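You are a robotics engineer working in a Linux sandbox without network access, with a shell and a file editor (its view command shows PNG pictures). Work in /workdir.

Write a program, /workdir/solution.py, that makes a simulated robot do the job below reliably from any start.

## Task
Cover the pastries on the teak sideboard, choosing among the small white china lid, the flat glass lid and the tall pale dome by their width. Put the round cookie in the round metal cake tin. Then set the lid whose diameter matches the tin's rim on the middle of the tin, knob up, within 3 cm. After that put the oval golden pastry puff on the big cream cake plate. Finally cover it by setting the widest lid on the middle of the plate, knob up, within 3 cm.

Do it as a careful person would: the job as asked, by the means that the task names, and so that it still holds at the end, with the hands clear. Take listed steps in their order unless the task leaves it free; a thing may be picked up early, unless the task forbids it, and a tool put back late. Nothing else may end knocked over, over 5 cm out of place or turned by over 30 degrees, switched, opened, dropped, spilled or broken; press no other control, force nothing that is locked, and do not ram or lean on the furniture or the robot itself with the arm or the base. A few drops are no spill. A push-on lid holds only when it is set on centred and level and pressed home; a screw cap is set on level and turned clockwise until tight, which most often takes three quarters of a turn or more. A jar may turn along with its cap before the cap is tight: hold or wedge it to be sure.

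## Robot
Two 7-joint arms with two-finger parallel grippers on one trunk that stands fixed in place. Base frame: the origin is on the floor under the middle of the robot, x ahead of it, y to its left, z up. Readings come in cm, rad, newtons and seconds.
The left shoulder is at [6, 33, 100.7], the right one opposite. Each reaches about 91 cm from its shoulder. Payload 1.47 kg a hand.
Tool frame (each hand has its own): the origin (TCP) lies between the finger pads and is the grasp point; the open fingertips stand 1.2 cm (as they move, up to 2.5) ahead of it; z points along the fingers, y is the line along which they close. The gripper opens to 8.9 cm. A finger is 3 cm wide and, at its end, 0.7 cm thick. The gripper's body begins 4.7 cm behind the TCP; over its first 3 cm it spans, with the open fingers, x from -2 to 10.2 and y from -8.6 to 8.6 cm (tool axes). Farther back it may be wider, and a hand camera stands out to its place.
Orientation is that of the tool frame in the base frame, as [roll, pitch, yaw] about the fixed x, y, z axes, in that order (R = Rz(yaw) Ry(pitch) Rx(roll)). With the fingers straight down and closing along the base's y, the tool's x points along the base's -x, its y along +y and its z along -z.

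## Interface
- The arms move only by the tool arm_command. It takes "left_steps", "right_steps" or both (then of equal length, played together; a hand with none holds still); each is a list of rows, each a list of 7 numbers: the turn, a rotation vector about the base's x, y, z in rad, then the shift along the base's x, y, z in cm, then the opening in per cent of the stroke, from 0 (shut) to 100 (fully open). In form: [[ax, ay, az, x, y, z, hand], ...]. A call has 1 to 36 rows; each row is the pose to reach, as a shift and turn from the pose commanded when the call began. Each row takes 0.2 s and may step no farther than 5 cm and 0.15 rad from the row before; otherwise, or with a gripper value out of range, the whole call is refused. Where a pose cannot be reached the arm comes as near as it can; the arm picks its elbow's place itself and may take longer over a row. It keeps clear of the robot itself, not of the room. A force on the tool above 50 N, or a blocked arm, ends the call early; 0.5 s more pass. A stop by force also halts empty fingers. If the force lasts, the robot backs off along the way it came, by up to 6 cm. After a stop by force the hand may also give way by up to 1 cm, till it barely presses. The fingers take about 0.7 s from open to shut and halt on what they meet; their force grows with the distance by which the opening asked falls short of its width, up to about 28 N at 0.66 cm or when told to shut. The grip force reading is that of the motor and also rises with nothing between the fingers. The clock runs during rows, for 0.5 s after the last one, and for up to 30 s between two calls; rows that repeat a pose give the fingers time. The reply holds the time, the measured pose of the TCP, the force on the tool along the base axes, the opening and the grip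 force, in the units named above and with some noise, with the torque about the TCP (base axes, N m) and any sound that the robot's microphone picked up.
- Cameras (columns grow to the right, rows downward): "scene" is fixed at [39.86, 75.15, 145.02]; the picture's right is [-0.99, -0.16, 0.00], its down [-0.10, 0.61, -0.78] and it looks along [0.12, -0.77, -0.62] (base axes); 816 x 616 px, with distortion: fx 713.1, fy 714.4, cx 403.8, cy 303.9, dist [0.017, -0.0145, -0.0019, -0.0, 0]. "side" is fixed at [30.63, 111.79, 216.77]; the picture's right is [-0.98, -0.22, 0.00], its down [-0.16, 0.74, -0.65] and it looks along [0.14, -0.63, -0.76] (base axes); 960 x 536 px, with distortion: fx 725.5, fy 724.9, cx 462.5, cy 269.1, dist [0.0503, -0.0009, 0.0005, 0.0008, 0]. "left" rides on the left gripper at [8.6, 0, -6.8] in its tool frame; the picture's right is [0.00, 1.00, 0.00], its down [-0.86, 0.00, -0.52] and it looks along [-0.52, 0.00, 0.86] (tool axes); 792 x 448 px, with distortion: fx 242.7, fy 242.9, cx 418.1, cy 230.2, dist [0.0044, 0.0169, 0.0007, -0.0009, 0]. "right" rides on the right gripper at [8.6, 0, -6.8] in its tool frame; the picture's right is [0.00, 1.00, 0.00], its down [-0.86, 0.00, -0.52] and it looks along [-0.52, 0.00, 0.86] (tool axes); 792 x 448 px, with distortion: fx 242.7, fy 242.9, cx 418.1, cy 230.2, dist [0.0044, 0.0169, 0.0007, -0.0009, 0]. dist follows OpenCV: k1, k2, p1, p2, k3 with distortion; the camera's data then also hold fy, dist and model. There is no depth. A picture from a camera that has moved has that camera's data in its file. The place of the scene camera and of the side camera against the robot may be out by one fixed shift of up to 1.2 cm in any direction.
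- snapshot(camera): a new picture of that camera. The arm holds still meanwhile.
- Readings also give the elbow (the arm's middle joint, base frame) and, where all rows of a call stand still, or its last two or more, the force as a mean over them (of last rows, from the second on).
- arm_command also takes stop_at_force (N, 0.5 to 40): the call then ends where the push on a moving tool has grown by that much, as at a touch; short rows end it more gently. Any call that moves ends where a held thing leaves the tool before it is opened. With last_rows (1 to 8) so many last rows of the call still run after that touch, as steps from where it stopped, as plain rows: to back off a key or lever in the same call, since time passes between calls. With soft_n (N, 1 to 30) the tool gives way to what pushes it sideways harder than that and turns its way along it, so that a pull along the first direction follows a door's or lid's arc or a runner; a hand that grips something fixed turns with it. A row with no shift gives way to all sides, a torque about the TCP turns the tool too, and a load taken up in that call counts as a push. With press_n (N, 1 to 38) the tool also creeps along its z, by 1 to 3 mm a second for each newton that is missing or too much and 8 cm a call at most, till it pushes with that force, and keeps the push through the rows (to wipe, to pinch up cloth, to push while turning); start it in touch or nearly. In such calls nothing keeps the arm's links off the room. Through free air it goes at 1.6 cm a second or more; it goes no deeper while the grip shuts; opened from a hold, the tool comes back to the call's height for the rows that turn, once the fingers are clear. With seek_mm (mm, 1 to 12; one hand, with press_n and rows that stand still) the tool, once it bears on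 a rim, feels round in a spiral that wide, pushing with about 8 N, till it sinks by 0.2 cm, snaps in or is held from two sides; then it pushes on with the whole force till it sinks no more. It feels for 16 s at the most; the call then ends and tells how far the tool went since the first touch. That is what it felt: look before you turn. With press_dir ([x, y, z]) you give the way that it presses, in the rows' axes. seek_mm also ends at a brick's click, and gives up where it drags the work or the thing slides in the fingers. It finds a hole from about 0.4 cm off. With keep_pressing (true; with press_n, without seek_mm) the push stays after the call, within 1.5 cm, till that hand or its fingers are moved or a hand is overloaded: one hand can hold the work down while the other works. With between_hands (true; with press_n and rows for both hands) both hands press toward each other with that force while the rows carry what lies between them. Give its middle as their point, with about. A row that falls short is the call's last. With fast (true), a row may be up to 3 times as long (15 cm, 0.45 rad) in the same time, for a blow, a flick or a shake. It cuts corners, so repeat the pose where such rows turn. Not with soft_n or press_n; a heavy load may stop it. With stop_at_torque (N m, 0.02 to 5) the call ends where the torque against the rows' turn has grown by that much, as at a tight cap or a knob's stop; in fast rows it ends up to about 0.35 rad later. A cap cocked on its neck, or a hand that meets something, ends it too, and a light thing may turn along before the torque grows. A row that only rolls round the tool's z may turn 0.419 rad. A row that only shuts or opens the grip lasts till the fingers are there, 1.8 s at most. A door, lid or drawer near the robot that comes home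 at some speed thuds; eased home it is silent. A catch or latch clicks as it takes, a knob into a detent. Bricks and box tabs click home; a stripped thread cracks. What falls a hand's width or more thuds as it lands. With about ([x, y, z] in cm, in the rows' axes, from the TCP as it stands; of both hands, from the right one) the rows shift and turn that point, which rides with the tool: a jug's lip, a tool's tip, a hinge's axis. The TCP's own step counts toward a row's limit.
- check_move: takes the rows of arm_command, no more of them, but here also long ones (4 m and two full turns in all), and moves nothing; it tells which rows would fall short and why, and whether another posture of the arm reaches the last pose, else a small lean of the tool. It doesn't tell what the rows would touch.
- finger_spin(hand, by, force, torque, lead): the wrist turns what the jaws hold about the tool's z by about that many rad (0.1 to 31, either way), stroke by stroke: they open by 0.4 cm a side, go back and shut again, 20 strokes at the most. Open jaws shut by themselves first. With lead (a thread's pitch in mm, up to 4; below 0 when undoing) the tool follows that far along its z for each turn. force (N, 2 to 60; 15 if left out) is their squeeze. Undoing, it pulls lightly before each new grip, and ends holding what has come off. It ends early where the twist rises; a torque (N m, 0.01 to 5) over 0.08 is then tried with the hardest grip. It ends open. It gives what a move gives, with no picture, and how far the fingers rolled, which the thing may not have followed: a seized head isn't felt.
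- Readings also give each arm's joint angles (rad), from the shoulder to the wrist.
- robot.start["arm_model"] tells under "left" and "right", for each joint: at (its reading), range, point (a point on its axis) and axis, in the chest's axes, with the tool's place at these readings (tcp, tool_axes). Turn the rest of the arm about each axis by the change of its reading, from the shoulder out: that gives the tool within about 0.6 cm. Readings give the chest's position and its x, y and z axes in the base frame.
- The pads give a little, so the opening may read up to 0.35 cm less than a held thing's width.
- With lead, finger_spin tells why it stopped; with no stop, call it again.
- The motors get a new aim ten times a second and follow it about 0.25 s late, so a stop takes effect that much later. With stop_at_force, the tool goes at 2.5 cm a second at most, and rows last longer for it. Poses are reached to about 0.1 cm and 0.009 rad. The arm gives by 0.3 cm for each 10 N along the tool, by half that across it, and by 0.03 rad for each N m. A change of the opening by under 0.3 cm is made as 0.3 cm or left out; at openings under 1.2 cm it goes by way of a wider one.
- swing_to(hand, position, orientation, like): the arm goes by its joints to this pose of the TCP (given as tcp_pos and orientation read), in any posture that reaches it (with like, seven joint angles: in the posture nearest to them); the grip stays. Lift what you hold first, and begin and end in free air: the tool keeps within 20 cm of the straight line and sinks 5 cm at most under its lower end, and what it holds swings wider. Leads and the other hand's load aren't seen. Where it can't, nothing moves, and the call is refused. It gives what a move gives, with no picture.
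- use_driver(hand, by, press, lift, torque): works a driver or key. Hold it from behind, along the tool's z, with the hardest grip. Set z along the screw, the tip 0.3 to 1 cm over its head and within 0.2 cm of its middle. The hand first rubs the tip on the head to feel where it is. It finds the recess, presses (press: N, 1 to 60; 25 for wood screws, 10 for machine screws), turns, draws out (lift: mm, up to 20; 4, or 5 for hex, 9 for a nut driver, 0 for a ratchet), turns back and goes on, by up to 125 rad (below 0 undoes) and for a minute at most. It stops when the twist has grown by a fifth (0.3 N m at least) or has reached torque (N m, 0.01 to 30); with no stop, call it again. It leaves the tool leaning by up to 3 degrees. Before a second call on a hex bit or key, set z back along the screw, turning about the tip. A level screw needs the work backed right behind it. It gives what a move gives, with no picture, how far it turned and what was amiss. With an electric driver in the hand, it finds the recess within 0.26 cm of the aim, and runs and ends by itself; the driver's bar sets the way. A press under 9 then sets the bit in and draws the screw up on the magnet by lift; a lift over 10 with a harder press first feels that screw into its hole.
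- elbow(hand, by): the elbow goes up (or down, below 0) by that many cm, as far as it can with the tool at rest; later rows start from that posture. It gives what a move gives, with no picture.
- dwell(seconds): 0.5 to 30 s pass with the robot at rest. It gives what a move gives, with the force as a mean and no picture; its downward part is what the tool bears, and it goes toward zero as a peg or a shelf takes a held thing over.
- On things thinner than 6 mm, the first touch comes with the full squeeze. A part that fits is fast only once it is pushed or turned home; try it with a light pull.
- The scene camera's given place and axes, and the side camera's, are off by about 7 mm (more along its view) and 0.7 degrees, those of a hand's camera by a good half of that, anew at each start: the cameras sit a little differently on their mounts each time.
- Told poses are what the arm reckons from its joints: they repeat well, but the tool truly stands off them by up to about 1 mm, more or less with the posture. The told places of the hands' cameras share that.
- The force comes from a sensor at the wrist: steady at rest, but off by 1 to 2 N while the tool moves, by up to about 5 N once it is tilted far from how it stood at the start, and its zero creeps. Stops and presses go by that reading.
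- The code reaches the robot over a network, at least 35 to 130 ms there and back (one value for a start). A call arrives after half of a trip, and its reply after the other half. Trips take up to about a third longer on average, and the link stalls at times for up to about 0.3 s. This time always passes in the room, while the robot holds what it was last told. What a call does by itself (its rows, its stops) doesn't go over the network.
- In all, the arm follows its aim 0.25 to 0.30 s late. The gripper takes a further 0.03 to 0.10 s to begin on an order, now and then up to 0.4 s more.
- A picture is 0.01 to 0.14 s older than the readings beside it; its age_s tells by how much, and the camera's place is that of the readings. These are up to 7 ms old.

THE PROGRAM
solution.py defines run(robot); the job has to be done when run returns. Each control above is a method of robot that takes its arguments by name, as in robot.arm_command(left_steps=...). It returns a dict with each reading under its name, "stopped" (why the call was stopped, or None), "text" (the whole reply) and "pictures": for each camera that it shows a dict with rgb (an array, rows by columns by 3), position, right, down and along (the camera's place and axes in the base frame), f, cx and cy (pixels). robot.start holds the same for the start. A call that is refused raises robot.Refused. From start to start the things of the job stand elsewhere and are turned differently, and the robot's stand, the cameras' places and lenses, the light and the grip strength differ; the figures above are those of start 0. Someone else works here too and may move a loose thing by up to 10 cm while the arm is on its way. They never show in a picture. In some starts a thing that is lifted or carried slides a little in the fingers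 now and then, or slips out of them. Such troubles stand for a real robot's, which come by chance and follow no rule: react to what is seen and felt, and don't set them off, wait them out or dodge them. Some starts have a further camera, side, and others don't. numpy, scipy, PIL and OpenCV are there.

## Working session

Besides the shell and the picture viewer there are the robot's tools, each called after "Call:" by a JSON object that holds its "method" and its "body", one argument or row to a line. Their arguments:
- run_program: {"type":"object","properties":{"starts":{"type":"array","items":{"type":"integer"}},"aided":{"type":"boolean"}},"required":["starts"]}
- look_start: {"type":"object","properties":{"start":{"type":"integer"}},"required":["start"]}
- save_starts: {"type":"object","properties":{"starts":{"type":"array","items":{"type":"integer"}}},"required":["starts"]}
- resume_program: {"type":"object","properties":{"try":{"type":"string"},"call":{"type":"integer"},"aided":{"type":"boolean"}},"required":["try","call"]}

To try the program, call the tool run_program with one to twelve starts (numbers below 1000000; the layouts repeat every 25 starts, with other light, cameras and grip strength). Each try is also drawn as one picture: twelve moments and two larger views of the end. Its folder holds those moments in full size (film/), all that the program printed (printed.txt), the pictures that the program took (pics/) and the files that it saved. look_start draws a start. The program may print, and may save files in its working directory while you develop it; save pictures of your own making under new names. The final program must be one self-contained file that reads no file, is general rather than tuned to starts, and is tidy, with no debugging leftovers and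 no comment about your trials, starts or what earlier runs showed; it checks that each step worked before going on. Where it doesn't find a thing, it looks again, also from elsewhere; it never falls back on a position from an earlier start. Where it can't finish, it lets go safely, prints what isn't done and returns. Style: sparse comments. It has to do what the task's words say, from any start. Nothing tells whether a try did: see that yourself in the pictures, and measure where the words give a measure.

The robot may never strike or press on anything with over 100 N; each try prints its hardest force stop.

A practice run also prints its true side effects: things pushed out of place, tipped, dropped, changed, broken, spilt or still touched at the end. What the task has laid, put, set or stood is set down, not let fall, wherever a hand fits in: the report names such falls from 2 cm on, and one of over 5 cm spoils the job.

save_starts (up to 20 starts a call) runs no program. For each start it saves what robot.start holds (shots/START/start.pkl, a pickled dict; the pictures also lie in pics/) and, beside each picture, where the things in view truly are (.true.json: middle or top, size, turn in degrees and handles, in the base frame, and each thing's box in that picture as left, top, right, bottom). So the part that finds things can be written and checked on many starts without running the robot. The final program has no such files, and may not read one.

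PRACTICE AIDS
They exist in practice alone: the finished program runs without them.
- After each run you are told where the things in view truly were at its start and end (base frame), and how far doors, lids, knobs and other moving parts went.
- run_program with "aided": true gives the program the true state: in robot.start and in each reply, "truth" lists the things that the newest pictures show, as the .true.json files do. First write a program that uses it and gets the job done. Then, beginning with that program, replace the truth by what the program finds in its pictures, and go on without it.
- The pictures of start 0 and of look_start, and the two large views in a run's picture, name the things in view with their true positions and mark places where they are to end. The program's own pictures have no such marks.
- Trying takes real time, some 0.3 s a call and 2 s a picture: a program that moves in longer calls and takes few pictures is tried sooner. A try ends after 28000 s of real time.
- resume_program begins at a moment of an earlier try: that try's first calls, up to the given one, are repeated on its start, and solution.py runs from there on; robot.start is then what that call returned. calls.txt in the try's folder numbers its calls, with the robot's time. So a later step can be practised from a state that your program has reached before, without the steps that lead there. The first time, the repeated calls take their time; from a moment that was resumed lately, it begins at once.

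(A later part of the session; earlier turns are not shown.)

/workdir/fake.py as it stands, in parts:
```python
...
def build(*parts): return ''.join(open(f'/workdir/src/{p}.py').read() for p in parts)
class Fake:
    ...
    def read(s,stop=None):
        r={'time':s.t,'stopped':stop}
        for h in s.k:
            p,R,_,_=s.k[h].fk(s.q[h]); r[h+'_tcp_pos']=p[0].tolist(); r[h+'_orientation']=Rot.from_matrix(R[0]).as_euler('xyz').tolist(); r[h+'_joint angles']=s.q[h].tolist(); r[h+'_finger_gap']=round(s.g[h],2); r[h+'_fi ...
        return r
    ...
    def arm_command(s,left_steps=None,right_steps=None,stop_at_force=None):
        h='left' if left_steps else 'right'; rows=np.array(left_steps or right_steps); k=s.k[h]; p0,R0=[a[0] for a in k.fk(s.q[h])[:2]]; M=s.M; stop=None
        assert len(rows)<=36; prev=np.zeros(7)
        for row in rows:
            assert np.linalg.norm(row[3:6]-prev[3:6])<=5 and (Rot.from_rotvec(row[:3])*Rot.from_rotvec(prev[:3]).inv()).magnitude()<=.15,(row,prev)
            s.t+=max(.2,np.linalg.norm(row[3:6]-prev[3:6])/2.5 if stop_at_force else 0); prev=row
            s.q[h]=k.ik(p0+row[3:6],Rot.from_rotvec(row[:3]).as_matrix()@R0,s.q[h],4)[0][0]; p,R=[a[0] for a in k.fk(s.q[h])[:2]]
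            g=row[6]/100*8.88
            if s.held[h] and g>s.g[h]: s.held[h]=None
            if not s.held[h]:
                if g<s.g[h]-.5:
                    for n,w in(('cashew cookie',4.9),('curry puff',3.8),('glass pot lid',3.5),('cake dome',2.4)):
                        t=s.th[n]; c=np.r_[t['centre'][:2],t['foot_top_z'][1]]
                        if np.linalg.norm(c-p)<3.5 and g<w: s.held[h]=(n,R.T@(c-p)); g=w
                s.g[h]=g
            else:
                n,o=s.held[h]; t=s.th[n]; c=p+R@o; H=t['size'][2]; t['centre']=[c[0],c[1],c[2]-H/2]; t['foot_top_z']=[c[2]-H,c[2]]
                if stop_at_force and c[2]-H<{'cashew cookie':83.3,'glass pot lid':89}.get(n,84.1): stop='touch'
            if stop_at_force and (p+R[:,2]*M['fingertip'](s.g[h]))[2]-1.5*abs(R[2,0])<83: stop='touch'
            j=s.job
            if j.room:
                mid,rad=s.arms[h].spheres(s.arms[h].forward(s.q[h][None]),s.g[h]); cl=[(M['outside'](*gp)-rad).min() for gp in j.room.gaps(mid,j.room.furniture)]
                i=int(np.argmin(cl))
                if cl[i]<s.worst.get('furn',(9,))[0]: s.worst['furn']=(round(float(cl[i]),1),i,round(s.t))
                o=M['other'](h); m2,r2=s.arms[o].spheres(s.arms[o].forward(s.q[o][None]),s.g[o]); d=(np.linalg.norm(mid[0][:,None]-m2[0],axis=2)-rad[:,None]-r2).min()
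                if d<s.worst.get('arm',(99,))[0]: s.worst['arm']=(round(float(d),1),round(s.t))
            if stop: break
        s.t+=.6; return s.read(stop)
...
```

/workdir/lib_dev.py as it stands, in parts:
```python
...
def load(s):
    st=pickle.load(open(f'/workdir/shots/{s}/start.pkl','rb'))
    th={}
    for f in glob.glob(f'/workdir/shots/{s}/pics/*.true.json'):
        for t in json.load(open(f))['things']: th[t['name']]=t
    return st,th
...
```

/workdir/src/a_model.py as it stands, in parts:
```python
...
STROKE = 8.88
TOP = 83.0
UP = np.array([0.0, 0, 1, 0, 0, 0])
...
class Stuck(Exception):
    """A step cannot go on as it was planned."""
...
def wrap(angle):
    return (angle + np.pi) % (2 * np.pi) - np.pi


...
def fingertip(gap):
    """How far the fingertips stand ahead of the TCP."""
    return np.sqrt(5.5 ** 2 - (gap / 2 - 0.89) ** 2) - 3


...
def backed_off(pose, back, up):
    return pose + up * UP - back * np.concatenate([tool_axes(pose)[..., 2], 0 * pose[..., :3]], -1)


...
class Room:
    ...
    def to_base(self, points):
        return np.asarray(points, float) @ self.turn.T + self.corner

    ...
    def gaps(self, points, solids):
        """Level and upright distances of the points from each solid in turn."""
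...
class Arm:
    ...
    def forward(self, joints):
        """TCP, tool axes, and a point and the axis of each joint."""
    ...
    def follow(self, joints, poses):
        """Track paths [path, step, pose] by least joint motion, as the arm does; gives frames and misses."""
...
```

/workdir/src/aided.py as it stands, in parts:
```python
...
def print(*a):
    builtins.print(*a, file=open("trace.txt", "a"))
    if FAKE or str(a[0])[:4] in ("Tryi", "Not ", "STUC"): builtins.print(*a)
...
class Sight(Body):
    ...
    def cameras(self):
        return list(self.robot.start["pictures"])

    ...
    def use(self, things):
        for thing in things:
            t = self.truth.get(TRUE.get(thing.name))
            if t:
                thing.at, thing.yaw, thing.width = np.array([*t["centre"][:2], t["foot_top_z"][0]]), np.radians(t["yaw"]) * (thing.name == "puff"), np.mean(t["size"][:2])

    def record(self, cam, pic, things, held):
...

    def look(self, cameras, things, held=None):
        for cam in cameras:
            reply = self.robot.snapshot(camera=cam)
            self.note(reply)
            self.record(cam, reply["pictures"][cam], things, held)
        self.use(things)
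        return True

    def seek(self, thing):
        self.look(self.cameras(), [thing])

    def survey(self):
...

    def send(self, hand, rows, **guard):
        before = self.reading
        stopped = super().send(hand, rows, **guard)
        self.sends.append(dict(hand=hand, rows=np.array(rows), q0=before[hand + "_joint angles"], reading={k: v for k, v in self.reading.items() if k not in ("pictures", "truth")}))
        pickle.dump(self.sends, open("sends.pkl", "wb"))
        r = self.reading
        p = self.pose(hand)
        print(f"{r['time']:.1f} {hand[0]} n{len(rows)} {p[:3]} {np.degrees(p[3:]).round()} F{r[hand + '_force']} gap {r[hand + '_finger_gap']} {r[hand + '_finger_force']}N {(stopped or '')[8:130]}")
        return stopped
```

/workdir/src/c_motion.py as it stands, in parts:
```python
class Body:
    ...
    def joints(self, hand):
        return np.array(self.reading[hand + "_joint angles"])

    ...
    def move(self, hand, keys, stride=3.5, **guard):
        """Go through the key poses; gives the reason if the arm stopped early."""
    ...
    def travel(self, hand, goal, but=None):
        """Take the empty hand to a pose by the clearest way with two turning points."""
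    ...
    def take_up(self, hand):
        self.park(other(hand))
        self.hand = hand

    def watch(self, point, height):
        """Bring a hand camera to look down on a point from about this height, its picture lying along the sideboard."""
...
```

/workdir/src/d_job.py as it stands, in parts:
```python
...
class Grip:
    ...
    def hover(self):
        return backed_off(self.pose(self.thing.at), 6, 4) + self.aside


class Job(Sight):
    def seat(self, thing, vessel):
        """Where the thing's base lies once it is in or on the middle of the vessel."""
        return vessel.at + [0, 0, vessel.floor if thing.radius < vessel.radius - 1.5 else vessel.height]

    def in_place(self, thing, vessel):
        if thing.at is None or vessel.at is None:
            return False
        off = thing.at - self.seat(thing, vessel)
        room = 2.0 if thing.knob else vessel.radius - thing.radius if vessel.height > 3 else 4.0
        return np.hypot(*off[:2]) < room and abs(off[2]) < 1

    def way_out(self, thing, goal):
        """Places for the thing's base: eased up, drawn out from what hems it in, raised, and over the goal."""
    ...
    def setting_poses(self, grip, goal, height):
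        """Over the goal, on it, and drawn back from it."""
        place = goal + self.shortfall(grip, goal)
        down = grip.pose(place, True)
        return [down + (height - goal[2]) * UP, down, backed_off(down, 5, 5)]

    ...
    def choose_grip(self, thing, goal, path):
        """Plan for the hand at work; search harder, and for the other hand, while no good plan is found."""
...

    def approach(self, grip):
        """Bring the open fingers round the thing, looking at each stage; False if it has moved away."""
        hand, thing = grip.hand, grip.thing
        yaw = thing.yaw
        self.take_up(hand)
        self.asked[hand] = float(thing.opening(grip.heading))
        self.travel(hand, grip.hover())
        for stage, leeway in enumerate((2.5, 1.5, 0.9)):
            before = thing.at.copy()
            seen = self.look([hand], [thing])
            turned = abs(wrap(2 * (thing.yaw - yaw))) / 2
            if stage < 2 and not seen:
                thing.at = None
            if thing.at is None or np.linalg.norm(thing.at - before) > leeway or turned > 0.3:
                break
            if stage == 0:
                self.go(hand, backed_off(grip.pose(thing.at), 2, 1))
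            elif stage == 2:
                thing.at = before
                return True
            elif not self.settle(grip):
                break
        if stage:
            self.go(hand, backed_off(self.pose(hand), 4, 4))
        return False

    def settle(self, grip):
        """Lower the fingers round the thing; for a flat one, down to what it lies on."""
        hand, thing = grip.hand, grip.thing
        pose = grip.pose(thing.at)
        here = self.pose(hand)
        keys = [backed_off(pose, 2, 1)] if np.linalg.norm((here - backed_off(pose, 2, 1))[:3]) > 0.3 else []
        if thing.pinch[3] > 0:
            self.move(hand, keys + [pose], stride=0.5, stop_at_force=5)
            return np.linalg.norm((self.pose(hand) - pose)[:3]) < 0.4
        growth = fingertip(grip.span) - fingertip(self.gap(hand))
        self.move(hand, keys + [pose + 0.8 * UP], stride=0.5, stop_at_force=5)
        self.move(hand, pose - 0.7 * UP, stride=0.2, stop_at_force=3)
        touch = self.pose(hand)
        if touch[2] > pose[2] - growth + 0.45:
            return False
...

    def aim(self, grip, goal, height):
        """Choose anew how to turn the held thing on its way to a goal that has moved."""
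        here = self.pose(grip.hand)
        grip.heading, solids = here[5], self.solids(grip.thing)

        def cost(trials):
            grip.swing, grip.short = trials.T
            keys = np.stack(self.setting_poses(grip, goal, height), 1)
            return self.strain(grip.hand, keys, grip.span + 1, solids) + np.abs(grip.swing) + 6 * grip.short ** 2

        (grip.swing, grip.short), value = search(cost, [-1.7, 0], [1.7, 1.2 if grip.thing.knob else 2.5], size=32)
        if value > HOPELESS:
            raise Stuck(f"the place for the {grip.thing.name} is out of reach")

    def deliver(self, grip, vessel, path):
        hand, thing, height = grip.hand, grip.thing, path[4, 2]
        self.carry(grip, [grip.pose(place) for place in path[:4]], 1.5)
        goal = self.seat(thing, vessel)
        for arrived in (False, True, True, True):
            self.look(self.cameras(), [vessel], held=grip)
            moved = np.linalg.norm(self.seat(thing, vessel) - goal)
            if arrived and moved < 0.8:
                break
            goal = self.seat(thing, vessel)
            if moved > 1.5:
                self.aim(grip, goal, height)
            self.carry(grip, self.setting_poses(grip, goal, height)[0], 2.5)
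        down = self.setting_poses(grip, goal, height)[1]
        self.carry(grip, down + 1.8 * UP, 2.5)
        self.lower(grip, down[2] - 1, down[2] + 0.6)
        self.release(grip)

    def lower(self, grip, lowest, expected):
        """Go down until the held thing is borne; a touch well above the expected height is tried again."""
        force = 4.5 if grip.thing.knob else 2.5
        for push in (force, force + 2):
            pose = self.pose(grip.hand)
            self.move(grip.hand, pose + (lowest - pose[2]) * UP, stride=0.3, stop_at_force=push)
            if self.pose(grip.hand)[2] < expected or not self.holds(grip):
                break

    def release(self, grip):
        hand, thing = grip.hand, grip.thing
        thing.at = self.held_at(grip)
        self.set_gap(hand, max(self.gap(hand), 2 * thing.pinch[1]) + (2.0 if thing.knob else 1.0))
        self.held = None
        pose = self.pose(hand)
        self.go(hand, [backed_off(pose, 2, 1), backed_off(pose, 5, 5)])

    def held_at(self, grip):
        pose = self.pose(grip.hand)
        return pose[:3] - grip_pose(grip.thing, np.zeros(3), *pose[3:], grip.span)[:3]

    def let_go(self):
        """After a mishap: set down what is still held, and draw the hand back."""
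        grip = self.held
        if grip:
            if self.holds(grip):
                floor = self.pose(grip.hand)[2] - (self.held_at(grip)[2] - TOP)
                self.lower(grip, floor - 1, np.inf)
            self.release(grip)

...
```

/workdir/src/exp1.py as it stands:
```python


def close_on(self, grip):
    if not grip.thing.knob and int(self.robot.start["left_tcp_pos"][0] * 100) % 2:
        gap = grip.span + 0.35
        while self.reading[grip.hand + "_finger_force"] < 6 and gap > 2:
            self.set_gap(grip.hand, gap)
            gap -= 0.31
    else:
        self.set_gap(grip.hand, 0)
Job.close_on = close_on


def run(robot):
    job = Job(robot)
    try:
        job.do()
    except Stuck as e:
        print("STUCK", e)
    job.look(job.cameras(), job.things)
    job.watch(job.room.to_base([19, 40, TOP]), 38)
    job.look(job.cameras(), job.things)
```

Call:
{"method": "run_program", "body": {
  "starts": [22,14,7,23],
  "aided": true
}}

```text
start 22: the program ran to its end; ended at 172 s after 137 calls; force stops 0; side effects: none; picture: runs/008_start22/film.png
truly, at the start (base frame, cm): cashew cookie middle [50.1, -14.8, 83.4], turned 79.0 degrees; round cake tin middle [59.0, 0.0, 86.0], turned -90.0 degrees; glass pot lid middle [79.0, 1.0, 85.2], turned -90.0 degrees; curry puff middle [57.9, -25.0, 84.3], turned -101.0 degrees; cake plate middle [63.0, 25.0, 83.9], turned -90.0 degrees; cake dome middle [72.7, -19.0, 89.5], turned -90.0 degrees; big black oven door middle [48.0, -57.4, 103.1], turned to 0.0 degrees (shut 0.0, open 88.0)
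truly, at the end (base frame, cm): cashew cookie middle [50.1, -14.5, 83.4], turned 78.0 degrees; round cake tin middle [59.0, 0.0, 86.0], turned -90.0 degrees; glass pot lid middle [79.0, 1.0, 85.2], turned -90.0 degrees; curry puff middle [57.9, -25.0, 84.3], turned -101.0 degrees; cake plate middle [63.0, 25.0, 83.9], turned -90.0 degrees; cake dome middle [72.7, -19.0, 89.5], turned -90.0 degrees; big black oven door middle [48.0, -57.4, 103.1], turned to 0.0 degrees (shut 0.0, open 88.0); pink towel middle [56.4, -61.0, 117.3], its own corners [[45.9, -28.8, 103.7], [47.0, -95.9, 104.9], [77.2, -93.2, 113.3], [77.1, -29.3, 113.0]], 69% lying open; thai tea box middle [58.0, -10.4, 52.1], turned -82.0 degrees; thai tea box middle [57.8, -24.1, 52.1], turned -97.0 degrees
truly, parts that move: big black oven door turns from 0 (shut) to 88 (open) degrees: 0 at the start, 0 to 0 on the way, 0 at the end; teak sideboard eighth door turns from 0 (shut) to 100 (open) degrees: 0 at the start, 0 to 0 on the way, 0 at the end

start 14: the program ran to its end; ended at 179 s after 140 calls; force stops 0; side effects: none; picture: runs/008_start14/film.png
truly, at the start (base frame, cm): cashew cookie middle [49.6, -13.6, 83.4], turned -145.0 degrees; round cake tin middle [58.4, 1.7, 86.0], turned 91.0 degrees; glass pot lid middle [79.0, 1.0, 85.2], turned -90.0 degrees; curry puff middle [51.8, -23.2, 84.3], turned 73.0 degrees; cake plate middle [63.0, 25.0, 83.9], turned -90.0 degrees; cake dome middle [72.7, -19.0, 89.5], turned -90.0 degrees; big black oven door middle [48.0, -57.3, 103.1], turned to 0.0 degrees (shut 0.0, open 88.0); china mug lid middle [52.0, 42.0, 84.5], turned -90.0 degrees; pink towel middle [56.4, -61.0, 117.3], its own corners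 [[46.0, -28.9, 103.6], [47.1, -95.9, 104.9], [77.2, -93.2, 113.3], [77.1, -29.3, 113.0]], 69% lying open
truly, at the end (base frame, cm): cashew cookie middle [51.9, -15.9, 83.4], turned -143.0 degrees; round cake tin middle [58.4, 1.7, 86.0], turned 91.0 degrees; glass pot lid middle [79.0, 1.0, 85.2], turned -90.0 degrees; curry puff middle [51.9, -24.0, 84.3], turned 65.0 degrees; cake plate middle [63.0, 25.0, 83.9], turned -90.0 degrees; cake dome middle [72.7, -19.0, 89.5], turned -90.0 degrees; big black oven door middle [48.0, -57.3, 103.1], turned to 0.0 degrees (shut 0.0, open 88.0); pink towel middle [56.4, -61.0, 117.3], its own corners [[46.0, -28.9, 103.6], [47.1, -95.9, 104.9], [77.2, -93.2, 113.3], [77.1, -29.3, 113.0]], 69% lying open; thai tea box middle [58.0, -10.4, 52.1], turned -82.0 degrees; thai tea box middle [57.9, -24.1, 52.1], turned -97.0 degrees
truly, parts that move: big black oven door turns from 0 (shut) to 88 (open) degrees: 0 at the start, 0 to 0 on the way, 0 at the end; teak sideboard eighth door turns from 0 (shut) to 100 (open) degrees: 0 at the start, 0 to 0 on the way, 0 at the end

start 7: the program ran to its end; ended at 96 s after 85 calls; force stops 0; side effects: none; picture: runs/008_start7/film.png
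truly, at the start (base frame, cm): cashew cookie middle [50.2, -16.3, 83.4], turned -44.0 degrees; round cake tin middle [59.0, 0.0, 86.0], turned -90.0 degrees; glass pot lid middle [79.0, 1.0, 85.2], turned -90.0 degrees; curry puff middle [52.1, -23.3, 84.3], turned 6.0 degrees; cake plate middle [63.0, 25.0, 83.9], turned -90.0 degrees; cake dome middle [72.7, -19.0, 89.5], turned -90.0 degrees; big black oven door middle [48.0, -57.4, 103.1], turned to 0.0 degrees (shut 0.0, open 88.0); china mug lid middle [52.0, 42.0, 84.5], turned -90.0 degrees; pink towel middle [56.4, -61.0, 117.3], its own corners [[46.1, -29.0, 103.6], [47.1, -95.9, 104.9], [77.2, -93.2, 113.3], [77.1, -29.3, 113.0]], 69% lying open
truly, at the end (base frame, cm): cashew cookie middle [58.0, -12.3, 83.4], turned -63.0 degrees; round cake tin middle [59.3, 0.8, 86.0], turned -87.0 degrees; glass pot lid middle [79.0, 1.0, 85.2], turned -90.0 degrees; curry puff middle [52.1, -23.3, 84.3], turned 6.0 degrees; cake plate middle [63.0, 25.0, 83.9], turned -90.0 degrees; cake dome middle [72.7, -19.0, 89.5], turned -90.0 degrees; big black oven door middle [48.0, -57.4, 103.1], turned to 0.0 degrees (shut 0.0, open 88.0); pink towel middle [56.4, -61.0, 117.3], its own corners [[46.1, -29.0, 103.6], [47.1, -95.9, 104.9], [77.2, -93.2, 113.3], [77.1, -29.3, 113.0]], 69% lying open; thai tea box middle [58.0, -10.4, 52.1], turned -82.0 degrees; thai tea box middle [57.8, -24.1, 52.1], turned -97.0 degrees; thai tea box middle [58.2, 2.9, 52.1], turned -82.0 degrees
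truly, parts that move: big black oven door turns from 0 (shut) to 88 (open) degrees: 0 at the start, 0 to 0 on the way, 0 at the end; teak sideboard eighth door turns from 0 (shut) to 100 (open) degrees: 0 at the start, 0 to 0 on the way, 0 at the end

start 23: the program ran to its end; ended at 156 s after 139 calls; force stops 0; side effects: none; picture: runs/008_start23/film.png
truly, at the start (base frame, cm): cashew cookie middle [49.4, -11.3, 83.4], turned 24.0 degrees; round cake tin middle [59.0, 5.0, 86.0], turned -90.0 degrees; glass pot lid middle [79.0, 6.0, 85.2], turned -90.0 degrees; curry puff middle [58.4, -18.5, 84.3], turned 75.0 degrees; cake plate middle [63.0, 30.0, 83.9], turned -90.0 degrees; cake dome middle [72.7, -14.0, 89.5], turned -90.0 degrees; big black oven door middle [48.0, -52.4, 103.1], turned to 0.0 degrees (shut 0.0, open 88.0); pink towel middle [56.4, -56.0, 117.3], its own corners [[46.1, -24.0, 103.6], [47.1, -90.9, 104.9], [77.2, -88.2, 113.3], [77.1, -24.3, 113.0]], 68% lying open
truly, at the end (base frame, cm): cashew cookie middle [55.6, -12.6, 83.4], turned 16.0 degrees; round cake tin middle [59.0, 5.0, 86.0], turned -90.0 degrees; glass pot lid middle [79.0, 6.0, 85.2], turned -90.0 degrees; curry puff middle [58.4, -19.1, 84.3], turned 70.0 degrees; cake plate middle [63.0, 30.0, 83.9], turned -90.0 degrees; cake dome middle [72.7, -14.0, 89.5], turned -90.0 degrees; big black oven door middle [48.0, -52.4, 103.1], turned to 0.0 degrees (shut 0.0, open 88.0); pink towel middle [56.4, -56.0, 117.3], its own corners [[46.1, -24.0, 103.6], [47.1, -90.9, 104.9], [77.2, -88.2, 113.3], [77.1, -24.3, 113.0]], 68% lying open; thai tea box middle [57.9, -19.1, 52.1], turned -97.0 degrees; thai tea box middle [58.0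, -5.4, 52.1], turned -82.0 degrees; thai tea box middle [69.1, -5.3, 52.1], turned -85.0 degrees
truly, parts that move: big black oven door turns from 0 (shut) to 88 (open) degrees: 0 at the start, 0 to 0 on the way, 0 at the end; teak sideboard eighth door turns from 0 (shut) to 100 (open) degrees: 0 at the start, 0 to 0 on the way, 0 at the end
```

```bash
cd /workdir; for s in 22 14 7 23; do echo == $s; grep "RES\|MOVED" runs/008_start$s/trace.txt | cut -c1-230; done
```

```text
== 22
RES tilt 10 corner 0.45 pre 0.15 rel 69 5.05/1.3N/dz0.11/F3.4 4.96/3.9N/dz0.14/F3.2 4.96/10.4N/dz0.15/F4.4 -> 4.96/10.4N moved [0.   0.1  1.25] tilt 0 dyaw -1.0 
RES tilt 25 corner 0.15 pre 0 rel 72 4.99/0.9N/dz0.02/F0.9 4.99/5.7N/dz0.03/F0.7 -> 4.99/5.2N moved [0.   0.   1.45] tilt 0 dyaw 0.0 
RES tilt 10 corner 0.15 pre 0 rel 60 4.99/0.2N/dz0.01/F0.5 4.84/2.8N/dz0.03/F1.0 4.84/8.2N/dz0.04/F0.6 -> 4.84/7.8N moved [0.   0.1  1.35] tilt 4 dyaw 0.0 
RES tilt 17 corner -0.15 pre 0 rel 65 5.05/0.1N/dz0.00/F0.1 4.87/3.2N/dz0.03/F0.9 4.87/8.3N/dz0.03/F0.7 -> 4.87/8.6N moved [0.   0.   1.45] tilt 0 dyaw 0.0 
RES tilt 10 corner 0.15 pre 0.15 rel 66 4.87/7.2N/dz0.14/F4.2 -> 4.87/7.0N moved [ 0.   -0.1   1.25] tilt 0 dyaw -1.0 
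RES tilt 17 corner 0.15 pre 0.15 rel 66 5.05/0.7N/dz0.08/F2.8 4.93/4.8N/dz0.11/F3.0 -> 4.93/4.6N moved [0.   0.   1.25] tilt 0 dyaw 0.0 
RES tilt 10 corner 0.45 pre 0 rel 61 5.05/0.5N/dz0.01/F0.8 4.84/3.2N/dz0.05/F0.6 4.84/10.4N/dz0.05/F0.4 -> 4.84/10.7N moved [0.   0.1  1.35] tilt 0 dyaw 0.0 
RES tilt 17 corner -0.15 pre 0.15 rel 65 4.87/7.6N/dz0.21/F3.7 -> 4.87/7.0N moved [0.   0.   1.25] tilt 0 dyaw 0.0 
RES tilt 10 corner -0.15 pre 0.15 rel 61 5.05/0.0N/dz0.13/F3.4 4.84/3.4N/dz0.15/F4.1 4.84/8.4N/dz0.16/F4.0 -> 4.84/8.2N moved [0.   0.   1.15] tilt 2 dyaw 0.0 
RES tilt 25 corner 0.45 pre 0.15 rel 77 4.99/0.8N/dz0.08/F2.7 4.93/4.9N/dz0.11/F2.9 -> 4.96/4.6N moved [0.   0.   1.25] tilt 0 dyaw 0.0 
== 14
RES tilt 10 corner -0.15 pre 0.15 rel 278 5.05/1.0N/dz0.08/F2.5 4.87/4.6N/dz0.14/F3.1 -> 4.87/3.9N moved [0.1  0.   1.25] tilt 0 dyaw 0.0 
   MOVED cashew cookie [ 50.  -14.4  83.4] -> [ 50.9 -16.4  83.4] yaw -146.0 tilt 0
   MOVED curry puff [ 51.8 -23.2  84.3] -> [ 51.9 -24.   84.3] yaw 65.0 tilt 0
RES tilt 25 corner 0.45 pre 0.15 rel 220 4.93/7.2N/dz0.12/F3.0 -> 4.93/6.6N moved [0.   0.   1.25] tilt 0 dyaw 0.0 
RES tilt 10 corner 0.15 pre 0.15 rel 296 4.99/0.5N/dz0.13/F2.3 4.87/3.9N/dz0.17/F3.5 4.87/15.2N/dz0.18/F3.2 -> 4.84/14.2N moved [0.1  0.1  1.25] tilt 2 dyaw 2.0 
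RES tilt 17 corner 0.45 pre 0.15 rel 272 5.28/0.1N/dz0.10/F2.4 4.84/3.9N/dz0.17/F3.2 4.84/12.8N/dz0.18/F3.8 -> 4.84/12.4N moved [0.2  0.   1.25] tilt 0 dyaw 0.0 
RES tilt 25 corner 0.45 pre 0 rel 269 5.05/0.1N/dz0.01/F-0.5 4.84/4.2N/dz0.04/F0.4 -> 4.84/4.1N moved [0.1  0.1  1.45] tilt 0 dyaw 0.0 
RES tilt 17 corner -0.15 pre 0 rel 274 4.96/0.2N/dz0.01/F-0.5 4.87/3.3N/dz0.03/F-0.1 4.87/14.9N/dz0.04/F-0.1 -> 4.87/15.0N moved [0.1  0.   1.35] tilt 0 dyaw 0.0 
RES tilt 17 corner 0.15 pre 0 rel 299 5.05/0.7N/dz0.02/F-0.3 4.84/4.0N/dz0.07/F0.4 -> 4.84/4.6N moved [0.1  0.   1.35] tilt 0 dyaw 1.0 
RES tilt 10 corner 0.45 pre 0 rel 269 4.99/0.1N/dz0.12/F-0.4 4.84/2.6N/dz0.14/F0.4 4.84/12.0N/dz0.15/F-0.1 -> 4.29/0.0N moved [ 0.4   0.3  -0.05] tilt 0 dyaw 0.0 LOST
RES tilt 10 corner -0.15 pre 0 rel 298 4.99/0.5N/dz0.01/F0.0 4.84/2.7N/dz0.04/F0.7 4.84/12.2N/dz0.04/F0.1 -> 4.84/12.8N moved [0.1  0.   1.35] tilt 0 dyaw 1.0 
RES tilt 10 corner 0.45 pre 0.15 rel 183 5.08/1.1N/dz0.08/F3.2 4.87/3.2N/dz0.16/F3.6 4.87/15.1N/dz0.16/F3.6 -> 4.87/14.9N moved [0.   0.   1.25] tilt 0 dyaw -1.0 
== 7
   MOVED cashew cookie [ 50.2 -16.3  83.4] -> [ 55.5 -13.6  83.4] yaw -63.0 tilt 0
   MOVED cashew cookie [ 55.5 -13.6  83.4] -> [ 57.9 -12.4  83.4] yaw -64.0 tilt 0
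   MOVED round cake tin [59.  0. 86.] -> [59.3  0.7 86. ] yaw -87.0 tilt 0
RES tilt 25 corner 0.15 pre 0 rel 351 5.00/0.1N/dz0.01/F0.1 4.68/0.1N/dz0.01/F0.0 4.40/0.0N/dz0.01/F0.0 4.07/0.1N/dz0.01/F0.0 -> 4.07/0.0N moved [ 0.    0.   -0.05] tilt 0 dyaw 0.0 
RES tilt 25 corner 0.45 pre 0 rel 17 5.00/0.1N/dz0.03/F0.0 4.91/7.7N/dz0.04/F0.2 -> 4.91/7.5N moved [0.   0.   1.35] tilt 0 dyaw 0.0 
RES skip 180.0539727548951
RES tilt 10 corner -0.15 pre 0 rel 10 4.96/0.0N/dz0.01/F0.3 4.91/4.4N/dz0.03/F0.6 -> 4.91/4.7N moved [ 0.   -0.1   1.35] tilt 0 dyaw 0.0 
RES tilt 25 corner -0.15 pre 0.15 rel 13 4.96/6.1N/dz0.13/F2.6 -> 4.96/6.5N moved [0.   0.   1.25] tilt 0 dyaw 0.0 
RES tilt 25 corner 0.45 pre 0.15 rel 17 4.96/11.6N/dz0.13/F2.6 -> 4.96/11.1N moved [0.   0.   1.25] tilt 0 dyaw 0.0 
RES skip 264.2667852269908
RES tilt 25 corner 0.15 pre 0.15 rel 16 5.00/0.5N/dz0.13/F2.3 5.00/9.0N/dz0.14/F0.5 -> 5.00/9.1N moved [0.   0.   1.35] tilt 0 dyaw 0.0 
RES skip 304.7945761975757
RES skip 287.2328471144034
== 23
   MOVED cashew cookie [ 49.4 -11.3  83.4] -> [ 55.1 -11.9  83.4] yaw 23.0 tilt 0
   MOVED cashew cookie [ 55.1 -11.9  83.4] -> [ 56.7 -12.1  83.4] yaw 23.0 tilt 0
   MOVED curry puff [ 58.4 -18.5  84.3] -> [ 58.4 -19.1  84.3] yaw 70.0 tilt 0
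RES tilt 17 corner 0.45 pre 0 rel 30 4.99/0.0N/dz0.02/F-0.2 4.68/0.0N/dz0.02/F0.0 4.39/0.1N/dz0.02/F0.0 4.08/0.0N/dz0.02/F-0.3 -> 4.08/0.0N moved [ 0.    0.   -0.05] tilt 0 dyaw 0.0 
RES tilt 10 corner 0.15 pre 0.15 rel 77 4.99/0.7N/dz0.15/F3.0 4.99/6.0N/dz0.14/F2.6 -> 4.99/5.7N moved [-0.1  -0.1   1.35] tilt 0 dyaw 0.0 
RES tilt 10 corner -0.15 pre 0 rel 78 4.99/0.1N/dz0.01/F-0.2 4.92/3.5N/dz0.03/F0.2 4.87/12.5N/dz0.03/F0.1 -> 4.87/12.5N moved [-0.1   0.    1.45] tilt 0 dyaw 0.0 
RES tilt 17 corner 0.15 pre 0.15 rel 78 4.99/0.4N/dz0.21/F2.7 4.97/6.3N/dz0.21/F2.2 -> 4.97/6.3N moved [ 0.   -0.1   1.25] tilt 0 dyaw 0.0 
RES tilt 25 corner 0.15 pre 0.15 rel 76 4.99/8.3N/dz0.14/F2.6 -> 4.99/8.3N moved [-0.1   0.    1.25] tilt 0 dyaw 0.0 
RES tilt 17 corner -0.15 pre 0.15 rel 77 4.87/7.5N/dz0.16/F2.7 -> 4.87/6.9N moved [-0.1   0.    1.15] tilt 0 dyaw 0.0 
RES tilt 25 corner -0.15 pre 0 rel 78 4.99/0.1N/dz0.00/F-0.2 4.92/4.6N/dz0.01/F0.0 -> 4.92/3.8N moved [-0.1   0.    1.45] tilt 0 dyaw 0.0 
RES tilt 10 corner 0.45 pre 0 rel 79 4.97/0.6N/dz0.03/F0.1 4.97/5.9N/dz0.05/F0.2 -> 4.97/6.2N moved [-0.1  -0.1   1.45] tilt 0 dyaw 0.0 
RES tilt 25 corner 0.15 pre 0 rel 71 4.99/0.6N/dz0.02/F0.0 4.97/5.9N/dz0.03/F0.1 -> 4.92/4.1N moved [-0.1   0.    1.45] tilt 1 dyaw -5.0 
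RES tilt 10 corner 0.45 pre 0.15 rel 73 4.99/0.5N/dz0.14/F2.7 4.99/6.4N/dz0.15/F2.6 -> 4.99/6.1N moved [-0.1   0.    1.25] tilt 0 dyaw 0.0 
```

```bash
cd /workdir && python - <<'E'
import pickle,numpy as np
for s in (22,14):
    S=pickle.load(open(f'runs/008_start{s}/sends.pkl','rb'))
    L=open(f'runs/008_start{s}/calls.txt').read().splitlines()
    print(L[8:12])
    out=[];t0=0
    for k,x in enumerate(S):
        r=x['reading']
        if len(x['rows'])==2 and not x['rows'].any(): out.append(f"{r['left_finger_gap']:.2f}/{r['left_finger_force']:.1f}({r['time']-t0:.1f}s)")
        elif out:
            if len(out)>1: print(*out)
            out=[]
        t0=r['time']
print(S[8]['reading']['text'])
E
```

```text
['9 16.4 s arm_command', '10 17.6 s arm_command', '11 18.9 s arm_command', '12 22.2 s arm_command']
5.28/0.1(1.3s) 5.05/1.3(1.1s) 4.96/3.9(1.2s) 4.96/10.4(1.3s)
5.37/0.0(1.3s) 4.99/0.9(1.1s) 4.99/5.7(1.3s)
5.31/0.1(1.3s) 4.99/0.2(1.1s) 4.84/2.8(1.1s) 4.84/8.2(1.3s)
5.37/0.1(1.3s) 5.05/0.1(1.1s) 4.87/3.2(1.1s) 4.87/8.3(1.2s)
5.28/0.1(1.3s) 4.87/7.2(1.2s)
5.31/0.9(1.3s) 5.05/0.7(1.1s) 4.93/4.8(1.6s)
5.31/0.1(1.3s) 5.05/0.5(1.1s) 4.84/3.2(1.8s) 4.84/10.4(1.3s)
5.28/0.4(1.3s) 4.87/7.6(1.2s)
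5.28/0.0(1.3s) 5.05/0.0(1.8s) 4.84/3.4(1.9s) 4.84/8.4(1.3s)
5.37/0.7(1.5s) 4.99/0.8(1.0s) 4.93/4.9(1.3s)
['9 17.2 s arm_command', '10 20.4 s arm_command', '11 20.5 s snapshot', '12 21.8 s arm_command']
5.31/0.1(1.3s) 5.05/1.0(1.1s) 4.87/4.6(1.6s)
5.31/0.1(1.3s) 4.93/7.2(1.3s)
5.28/0.4(1.3s) 4.99/0.5(1.1s) 4.87/3.9(1.8s) 4.87/15.2(1.2s)
5.37/0.4(1.2s) 5.28/0.1(2.0s) 4.84/3.9(1.3s) 4.84/12.8(1.0s)
5.31/0.1(1.2s) 5.05/0.1(1.1s) 4.84/4.2(1.1s)
5.28/0.1(1.3s) 4.96/0.2(1.0s) 4.87/3.3(1.3s) 4.87/14.9(1.3s)
5.37/0.1(1.3s) 5.05/0.7(1.1s) 4.84/4.0(1.0s)
5.28/0.0(2.0s) 4.99/0.1(1.1s) 4.84/2.6(1.6s) 4.84/12.0(1.3s)
5.31/0.1(1.2s) 4.99/0.5(1.1s) 4.84/2.7(1.1s) 4.84/12.2(1.3s)
5.37/0.5(1.3s) 5.08/1.1(1.1s) 4.87/3.2(1.8s) 4.87/15.1(1.0s)
time: 20.4
left_tcp_pos: [50.17, -14.67, 86.81]
left_orientation: [-3.134, -0.174, -1.101]
left_force: [0.2, -0.3, -0.3]
left_ft_torque: [0.02, 0.02, 0.0]
left_finger_gap: 4.87
left_finger_force: 3.9
left_joint angles: [1.244, 0.66, -0.557, 1.553, 0.489, 0.887, -0.574]
left_elbow: [15.48, 13.6, 121.1]
right_tcp_pos: [27.26, -35.19, 113.09]
right_orientation: [3.138, -0.042, 2.802]
right_force: [-0.5, 0.4, -0.1]
right_ft_torque: [-0.07, -0.08, 0.0]
right_finger_gap: 8.87
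right_finger_force: 0.1
right_joint angles: [1.237, -1.159, -0.51, 2.159, -0.478, 2.046, -2.012]
right_elbow: [0.2, -57.49, 116.59]
left joints allow a turn about the tool's z of: [3.142, -3.84]
chest position: [0.01, -0.01, 100.72]
chest axes: [[1.0, 0.0, 0.0], [0.0, 1.0, 0.0], [0.0, 0.0, 1.0]]
```

```bash
cd /workdir && python - <<'E'
s=open('src/c_motion.py').read()
s=s.replace('''    def send(self, hand, rows, **guard):
        opening = 100 * self.asked[hand] / STROKE
        self.reading = self.robot.arm_command(**{hand + "_steps": [[*map(float, row), opening] for row in rows]}, **guard)
        return self.reading["stopped"]

    def set_gap(self, hand, gap):
        self.asked[hand] = float(np.clip(gap, 0, STROKE))
        self.send(hand, np.zeros((2, 6)))
''','''    def send(self, hand, rows, gaps=None, **guard):
        openings = np.clip(np.broadcast_to(gaps or self.asked[hand], len(rows)) / STROKE, 0, 1) * 100
        self.reading = self.robot.arm_command(**{hand + "_steps": np.c_[rows, openings].tolist()}, **guard)
        return self.reading["stopped"]

    def set_gap(self, hand, *gaps):
        self.asked[hand] = gaps[-1]
        self.send(hand, np.zeros((len(gaps) + 1, 6)), [*gaps, gaps[-1]])
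''')
open('src/c_motion.py','w').write(s)

s=open('src/aided.py').read()
s=s.replace('''    def send(self, hand, rows, **guard):
        before = self.reading
        stopped = super().send(hand, rows, **guard)''','''    def send(self, hand, rows, gaps=None, **guard):
        before = self.reading
        stopped = super().send(hand, rows, gaps, **guard)''')
s=s.replace('''            if t:
                thing.at''','''            if t and t["centre"][2] < 60:
                raise SystemExit(thing.name + " is gone")
            if t:
                thing.at''')
open('src/aided.py','w').write(s)

s=open('src/d_job.py').read()
a=s.index('    def approach(self, grip):'); b=s.index('    def aim(self, grip')
s=s[:a]+'''    def approach(self, grip):
        """Bring the open fingers round the thing, looking at each stage; False if anything there has moved."""
        hand, thing = grip.hand, grip.thing
        near = [item for item in self.things if item is thing or item.at is not None
                and np.linalg.norm(item.at - thing.at) < item.radius + thing.radius + 12]
        planned, yaw = [item.at for item in near], thing.yaw
        self.take_up(hand)
        self.asked[hand] = float(thing.opening(grip.heading))
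        self.travel(hand, grip.hover())
        for stage, leeway in enumerate((1.2, 1.5, 0.7)):
            before = thing.at
            if not self.look([hand], near if stage == 0 else [thing], thing) and stage < 2:
                thing.at = None
                break
            shifts = [item.at - place for item, place in zip(near, planned)] if stage < 2 else [thing.at - before]
            if np.linalg.norm(shifts, axis=1).max() > leeway or abs(wrap(2 * (thing.yaw - yaw))) > 0.6:
                break
            if stage == 2:
                thing.at = before
                return True
            if self.move(hand, backed_off(grip.pose(thing.at), 2, 1), stop_at_force=8) if stage == 0 else not self.settle(grip):
                self.mishaps.append((hand, thing))
                break
        if np.linalg.norm((self.pose(hand) - grip.hover())[:3]) > 3 if thing.at is not None else stage:
            self.move(hand, backed_off(self.pose(hand), 4, 4))
        return False

    def settle(self, grip):
        """Lower the fingers round the thing; for a flat one, so far that they rest on the top once they are closed."""
        hand, thing = grip.hand, grip.thing
        pose = grip.pose(thing.at)
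        if thing.pinch[3] > 0:
            self.move(hand, [backed_off(pose, 2, 1), pose], stride=0.5, stop_at_force=5)
            return np.linalg.norm((self.pose(hand) - pose)[:3]) < 0.4
        growth = fingertip(grip.span) - fingertip(self.gap(hand))
        self.move(hand, [backed_off(pose, 2, 1), pose + 0.8 * UP], stride=0.5, stop_at_force=5)
        self.move(hand, pose - 0.7 * UP, stride=0.2, stop_at_force=3)
        touch = self.pose(hand)
        return touch[2] < pose[2] - growth + 0.45 and not self.move(hand, touch + (growth - 0.14) * UP)

    def squeeze(self, hand):
        return self.reading[hand + "_finger_force"]

    def holds(self, grip):
        return 1.2 * grip.thing.pinch[1] < self.gap(grip.hand) < grip.span + 0.8 and self.squeeze(grip.hand) > 1.6

    def close_on(self, grip):
        """Shut on a knob. On a pastry, creep in by way of wider openings, as the jaws make no small steps."""
        if grip.thing.knob:
            self.set_gap(grip.hand, 0)
            return
        for gap in np.arange(grip.span + 0.08, 1.5 * grip.thing.pinch[1], -0.15):
            self.set_gap(grip.hand, gap + 0.55, gap)
            if self.squeeze(grip.hand) > 3.6:
                return

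    def carry(self, grip, keys, stride, **guard):
        stopped = self.move(grip.hand, keys, stride=stride, **guard)
        if not self.holds(grip):
            raise Stuck(f"the {grip.thing.name} slipped out")
        if stopped:
            raise Stuck(stopped)
        self.trail += list(np.atleast_2d(keys))

'''+s[b:]
a=s.index('    def deliver(self, grip'); b=s.index('    def held_at(')
s=s[:a]+'''    def deliver(self, grip, vessel, path):
        hand, thing, height = grip.hand, grip.thing, path[4, 2]
        goal, arrived = self.seat(thing, vessel), False
        self.carry(grip, grip.pose(path[0]), 0.5)
        self.carry(grip, [grip.pose(place) for place in path[1:4]], 1.5)
        for _ in range(8):
            self.look(self.cameras(), [vessel])
            moved, goal = np.linalg.norm(self.seat(thing, vessel) - goal), self.seat(thing, vessel)
            if moved > 1.5:
                self.aim(grip, goal, height)
            over, down, _ = self.setting_poses(grip, goal, height)
            if arrived and moved < 0.8 and self.lower(grip, down[2]):
                return
            self.carry(grip, over, 2.5)
            arrived = True
        raise Stuck(f"the {thing.name} does not come to rest on the {vessel.name}")

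    def lower(self, grip, level):
        """Go down until the held thing is borne; False if that is not felt with the hand at about this level."""
        hand, force = grip.hand, 4.5 if grip.thing.knob else 2.5
        for depth, stride, push in ((-1.8, 0.5, force + 2), (1, 0.3, force), (1, 0.3, force + 2)):
            pose = self.pose(hand)
            touched = self.move(hand, pose + (level - depth - pose[2]) * UP, stride=stride, stop_at_force=push)
            if not self.holds(grip) or depth > 0 and self.pose(hand)[2] < level + 0.6:
                break
        return not self.holds(grip) or touched and self.pose(hand)[2] < level + 1.6

    def release(self):
        grip, self.held = self.held, None
        hand, thing = grip.hand, grip.thing
        thing.at = self.held_at(grip)
        self.set_gap(hand, max(self.gap(hand), 2 * thing.pinch[1]) + (2.0 if thing.knob else 1.0))
        pose = self.pose(hand)
        self.move(hand, [backed_off(pose, 2, 1), backed_off(pose, 5, 5)])

'''+s[b:]
a=s.index('    def let_go(self):')
s=s[:a]+'''    def put_back(self):
        """After a mishap: take what is still held back along its way, and set it down where it was."""
        grip = self.held
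        if self.holds(grip):
            self.move(grip.hand, [*self.trail[:0:-1], self.trail[0] + 1.8 * UP], stride=1.5)
            self.lower(grip, self.trail[0][2])
        self.release()

    def try_once(self, thing, vessel):
        goal = self.seat(thing, vessel)
        grip = self.choose_grip(thing, goal, self.way_out(thing, goal))
        if not self.approach(grip):
            return
        path = self.way_out(thing, goal)
        self.held, self.trail = grip, [self.pose(grip.hand)]
        self.close_on(grip)
        if not self.holds(grip):
            raise Stuck(f"the fingers missed the {thing.name}")
        self.deliver(grip, vessel, path)
        self.release()

    def bring(self, thing, vessel):
        """Put the thing in or on the vessel, and see that it is there."""
        for tries_left in range(9, -1, -1):
            for item in (thing, vessel):
                if item.at is None:
                    self.seek(item)
            if self.in_place(thing, vessel):
                return
            if not tries_left:
                raise Stuck(f"the {thing.name} could not be brought to the {vessel.name}")
            try:
                self.try_once(thing, vessel)
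            except Stuck as trouble:
                print(f"Trying again: {trouble}")
                self.mishaps.append((self.hand, thing))
                if self.held:
                    self.put_back()
            if thing.at is not None and not self.look(self.cameras(), [vessel, thing], thing):
                thing.at = None

    def do(self):
        self.held, self.mishaps = None, []
        self.survey()
        cookie, puff, tin, plate, *lids = self.things
        lids = [lid for lid in lids if lid.width]
        fitting, widest = min(lids, key=lambda lid: abs(lid.width - tin.width)), max(lids, key=lambda lid: lid.width)
        self.steps = [(cookie, tin), (fitting, tin), (puff, plate), (widest, plate)]
        for thing, vessel in self.steps:
            self.bring(thing, vessel)


def run(robot):
    job = Job(robot)
    job.do()
'''
open('src/d_job.py','w').write(s)
s=open('src/aided.py').read()
s=s.replace('def look(self, cameras, things, held=None):\n','def look(self, cameras, things, wanted=None):\n        held = self.held\n')
open('src/aided.py','w').write(s)
open('src/exp1.py','w').write('''

def run(robot):
    job = Job(robot)
    try:
        job.do()
    except (Stuck, SystemExit) as e:
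        print("STUCK", e)
        return
    job.watch(job.room.to_base([19, 40, TOP]), 38)
    job.look(job.cameras(), job.things)
''')
s=open('fake.py').read()
s=s.replace("r[h+'_finger_force']=20 if s.held[h] else 0","r[h+'_finger_force']=20 if s.held[h] else 0").replace("if s.held[h] and g>s.g[h]: s.held[h]=None","if s.held[h] and g>s.g[h]+.01: s.held[h]=None").replace("if g<s.g[h]-.5:","if g<s.g[h]-.2:")
open('fake.py','w').write(s)
E
python fake.py -q 0 10 12 19 23 2>&1 | tail -20
```

```text
== 0 t=114 cpu=3.0 {'furn': (1.4, 0, 42), 'arm': (14.1, 0)}
    cookie left 10.2 | glass lid left 10.6 | puff left 14.6 | dome left 1.3
== 10 t=140 cpu=8.2 {'arm': (24.3, 0), 'furn': (-1.8, 4, 50)}
    cookie right 72.8 | cookie left 1560.0 | cookie right 59.6 | glass lid right 29.9 | glass lid left 4317.0 | puff right 42.0 | puff left 147.9 | puff right 35.7 | dome right 0.8
== 12 t=121 cpu=6.9 {'furn': (1.4, 0, 52), 'arm': (10.9, 14)}
    cookie left 50.3 | cookie right 125.7 | cookie left 32.3 | glass lid left 12.7 | puff left 10.5 | dome left 0.2
glass lid is gone
```

```bash
cd /workdir && sed -i 's/except M\[.Stuck.\] as e/except (M["Stuck"],SystemExit) as e/' fake.py && python fake.py -v 19 2>&1 | cut -c1-150 | sed -n '18,50p'
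```

```text
32.0 l n10 [69.16 -0.33 85.74] [  0.  16. -65.] F[0, 0, 0] gap 4.9 20N 
33.0 l n2 [69.16 -0.33 85.74] [  0.  16. -65.] F[0, 0, 0] gap 5.9 0N 
34.2 l n3 [68.58  0.9  95.55] [  0.  16. -65.] F[0, 0, 0] gap 5.9 0N 
   MOVED cashew cookie [69.   -0.   91.01] -> [69.   -0.   83.75] yaw 70.0 tilt 0
glass lid left cost 15.6 hd -15 tilt 49 roll 0 swing -4 short 0.0 span 3.5 skew -15
37.0 l n9 [83.66  2.41 96.2 ] [ -0.  49. -15.] F[0, 0, 0] gap 5.9 0N 
40.3 l n2 [86.89  1.55 90.59] [ -0.  49. -15.] F[0, 0, 0] gap 5.9 0N 
42.4 l n7 [88.3   1.19 88.28] [ -0.  49. -15.] F[0, 0, 0] gap 5.9 0N 
43.5 l n2 [88.3   1.19 88.28] [ -0.  49. -15.] F[0, 0, 0] gap 3.5 20N 
44.7 l n3 [88.32  1.18 89.33] [ -0.  49. -15.] F[0, 0, 0] gap 3.5 20N 
49.1 l n19 [-50.08  48.49  48.98] [ 16.  16. 347.] F[0, 0, 0] gap 3.5 20N 
Trying again: the arm fell short
53.9 l n21 [-29.93  33.54  60.64] [-34.  74. 375.] F[0, 0, 0] gap 3.5 20N 
54.7 l n20 [-29.85  33.62  61.05] [-35.  75. 376.] F[0, 0, 0] gap 3.5 20N 
55.5 l n22 [-29.8   33.67  61.29] [-35.  75. 377.] F[0, 0, 0] gap 3.5 20N 
56.5 l n2 [-29.8   33.67  61.29] [-35.  75. 377.] F[0, 0, 0] gap 5.5 0N 
57.7 l n3 [-33.97  34.98  68.16] [-32.  74. 374.] F[0, 0, 0] gap 5.5 0N 
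   MOVED glass pot lid [89.   1.  85.2] -> [-28.81  33.3   58.67] yaw -90.0 tilt 0
STUCK glass lid is gone
```

```bash
cd /workdir && cat parts/kin0.py | sed -n '/def ik/,/return/p' && cat > /tmp/t1.py <<'E'
import sys; sys.path.insert(0,'/workdir')
from fake import *
os.chdir('/tmp')
M={'__name__':'__main__','FAKE':1}; exec(compile(build('a_model','c_motion','aided','d_job'),'sol','exec'),M); r=Fake(19,M); j=M['Job'](r); r.job=j
M['print']=lambda *a:None
oc=M['Job'].carry
def carry(self,grip,keys,stride,**k):
    if grip.thing.knob:
        P=M['between'](np.vstack([self.pose(grip.hand),keys])[None],1.5,.13); arm=self.arms[grip.hand]
        fr,miss=arm.follow(self.joints(grip.hand),P); print(grip.thing.name,self.joints(grip.hand).round(2),miss.round(2),arm.limits.T)
    oc(self,grip,keys,stride,**k)
M['Job'].carry=carry
try: j.do()
except BaseException as e: print(e)
E
python /tmp/t1.py | head -20
```

```text
    def ik(s,p,R,q,it=60):
        q=np.array(np.atleast_2d(q),float)
        for _ in range(it):
            x,Rx,P,A=s.fk(q)
            e=np.c_[p-x,25*Rot.from_matrix(R@Rx.transpose(0,2,1)).as_rotvec()]
            J=np.concatenate([np.cross(A,x[:,None]-P),25*A],2)
            dq=(J@np.linalg.solve(J.transpose(0,2,1)@J+1.0*np.eye(6),e[:,:,None]))[:,:,0]
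            q=np.clip(q+dq*np.minimum(1,.3/(np.abs(dq).max(1,keepdims=True)+1e-9)),s.lim[:,0]+.03,s.lim[:,1]-.03)
        return q,np.linalg.norm(e,axis=1)
glass lid [ 0.55  1.52 -1.05  0.36  1.09  0.58 -0.04] [[0.04]] [[-2.97 -1.94 -2.97  0.03 -2.97 -1.58 -2.97]
 [ 2.97  1.98  2.97  2.6   2.97  3.03  2.97]]
glass lid [ 0.54  1.51 -1.03  0.35  1.06  0.6  -0.03] [[  0.7   11.25  22.38  45.99  74.61 100.24 119.54 132.53 138.64 137.71 134.1  131.78 131.08 129.46 133.94 138.08 141.7  144.63 146.77]] [[-2.97 -1.94 -2.97  0.03 -2.97 -1.58 -2.97]
 [ 2.97  1.98  2.97  2.6   2.97  3.03  2.97]]
glass lid is gone
```

```bash
cd /workdir && sed -i 's/print(grip.thing.name,self.joints.*$/print(np.round(keys,2)); [print(arm.follow(self.joints(grip.hand),P[:,:n])[0][0][0,-1].round(2),P[0,n-1].round(2)) for n in (1,2,3) if n<=P.shape[1]]/' /tmp/t1.py && python /tmp/t1.py | head -20; python - <<'E'
import sys; sys.path.insert(0,'/workdir')
from fake import *
M={'__name__':'__main__','FAKE':1}; exec(build('a_model'),M); st,th=load(19); a=M['Arm'](st,'left')
for q4 in (0.03,0.1,0.2,0.3,0.35,0.4,0.5,0.6,0.8):
    q=np.array([[0.54,1.51,-1.03,q4,1.06,0.6,-0.03]]); f=a.forward(q); print(q4, np.linalg.norm(f[2][0,5]-f[2][0,1]).round(2), np.linalg.norm(f[2][0,4]-f[2][0,0]).round(2))
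print(a.points.round(1))
E
```

```text
[88.35  1.17 89.33  0.    0.86 -0.26]
[88.32  1.19 89.33] [88.35  1.17 89.33  0.    0.86 -0.26]
[[87.57  6.16 90.43  0.    0.86 -0.26]
 [80.63 19.17 90.43  0.    0.86 -0.26]
 [80.63 19.17 96.68  0.    0.86 -0.26]]
[88.33  2.18 89.11] [88.14  2.43 89.6  -0.    0.86 -0.26]
[90.69 13.49 88.22] [87.95  3.67 89.88 -0.    0.86 -0.26]
[92.07 24.78 86.91] [87.76  4.92 90.15 -0.    0.86 -0.26]
glass lid is gone
0.03 63.79 63.79
0.1 64.16 64.16
0.2 64.56 64.56
0.3 64.8 64.8
0.35 64.86 64.86
0.4 64.88 64.88
0.5 64.8 64.8
0.6 64.56 64.56
0.8 63.6 63.6
[[  6.   33.  100.7]
 [  6.   33.  100.7]
 [  3.4  47.  126.3]
 [  7.7  44.5 128.1]
 [ 36.1  24.5 133.4]
 [ 36.1  24.5 133.4]
 [ 41.9  19.6 123.7]]
```

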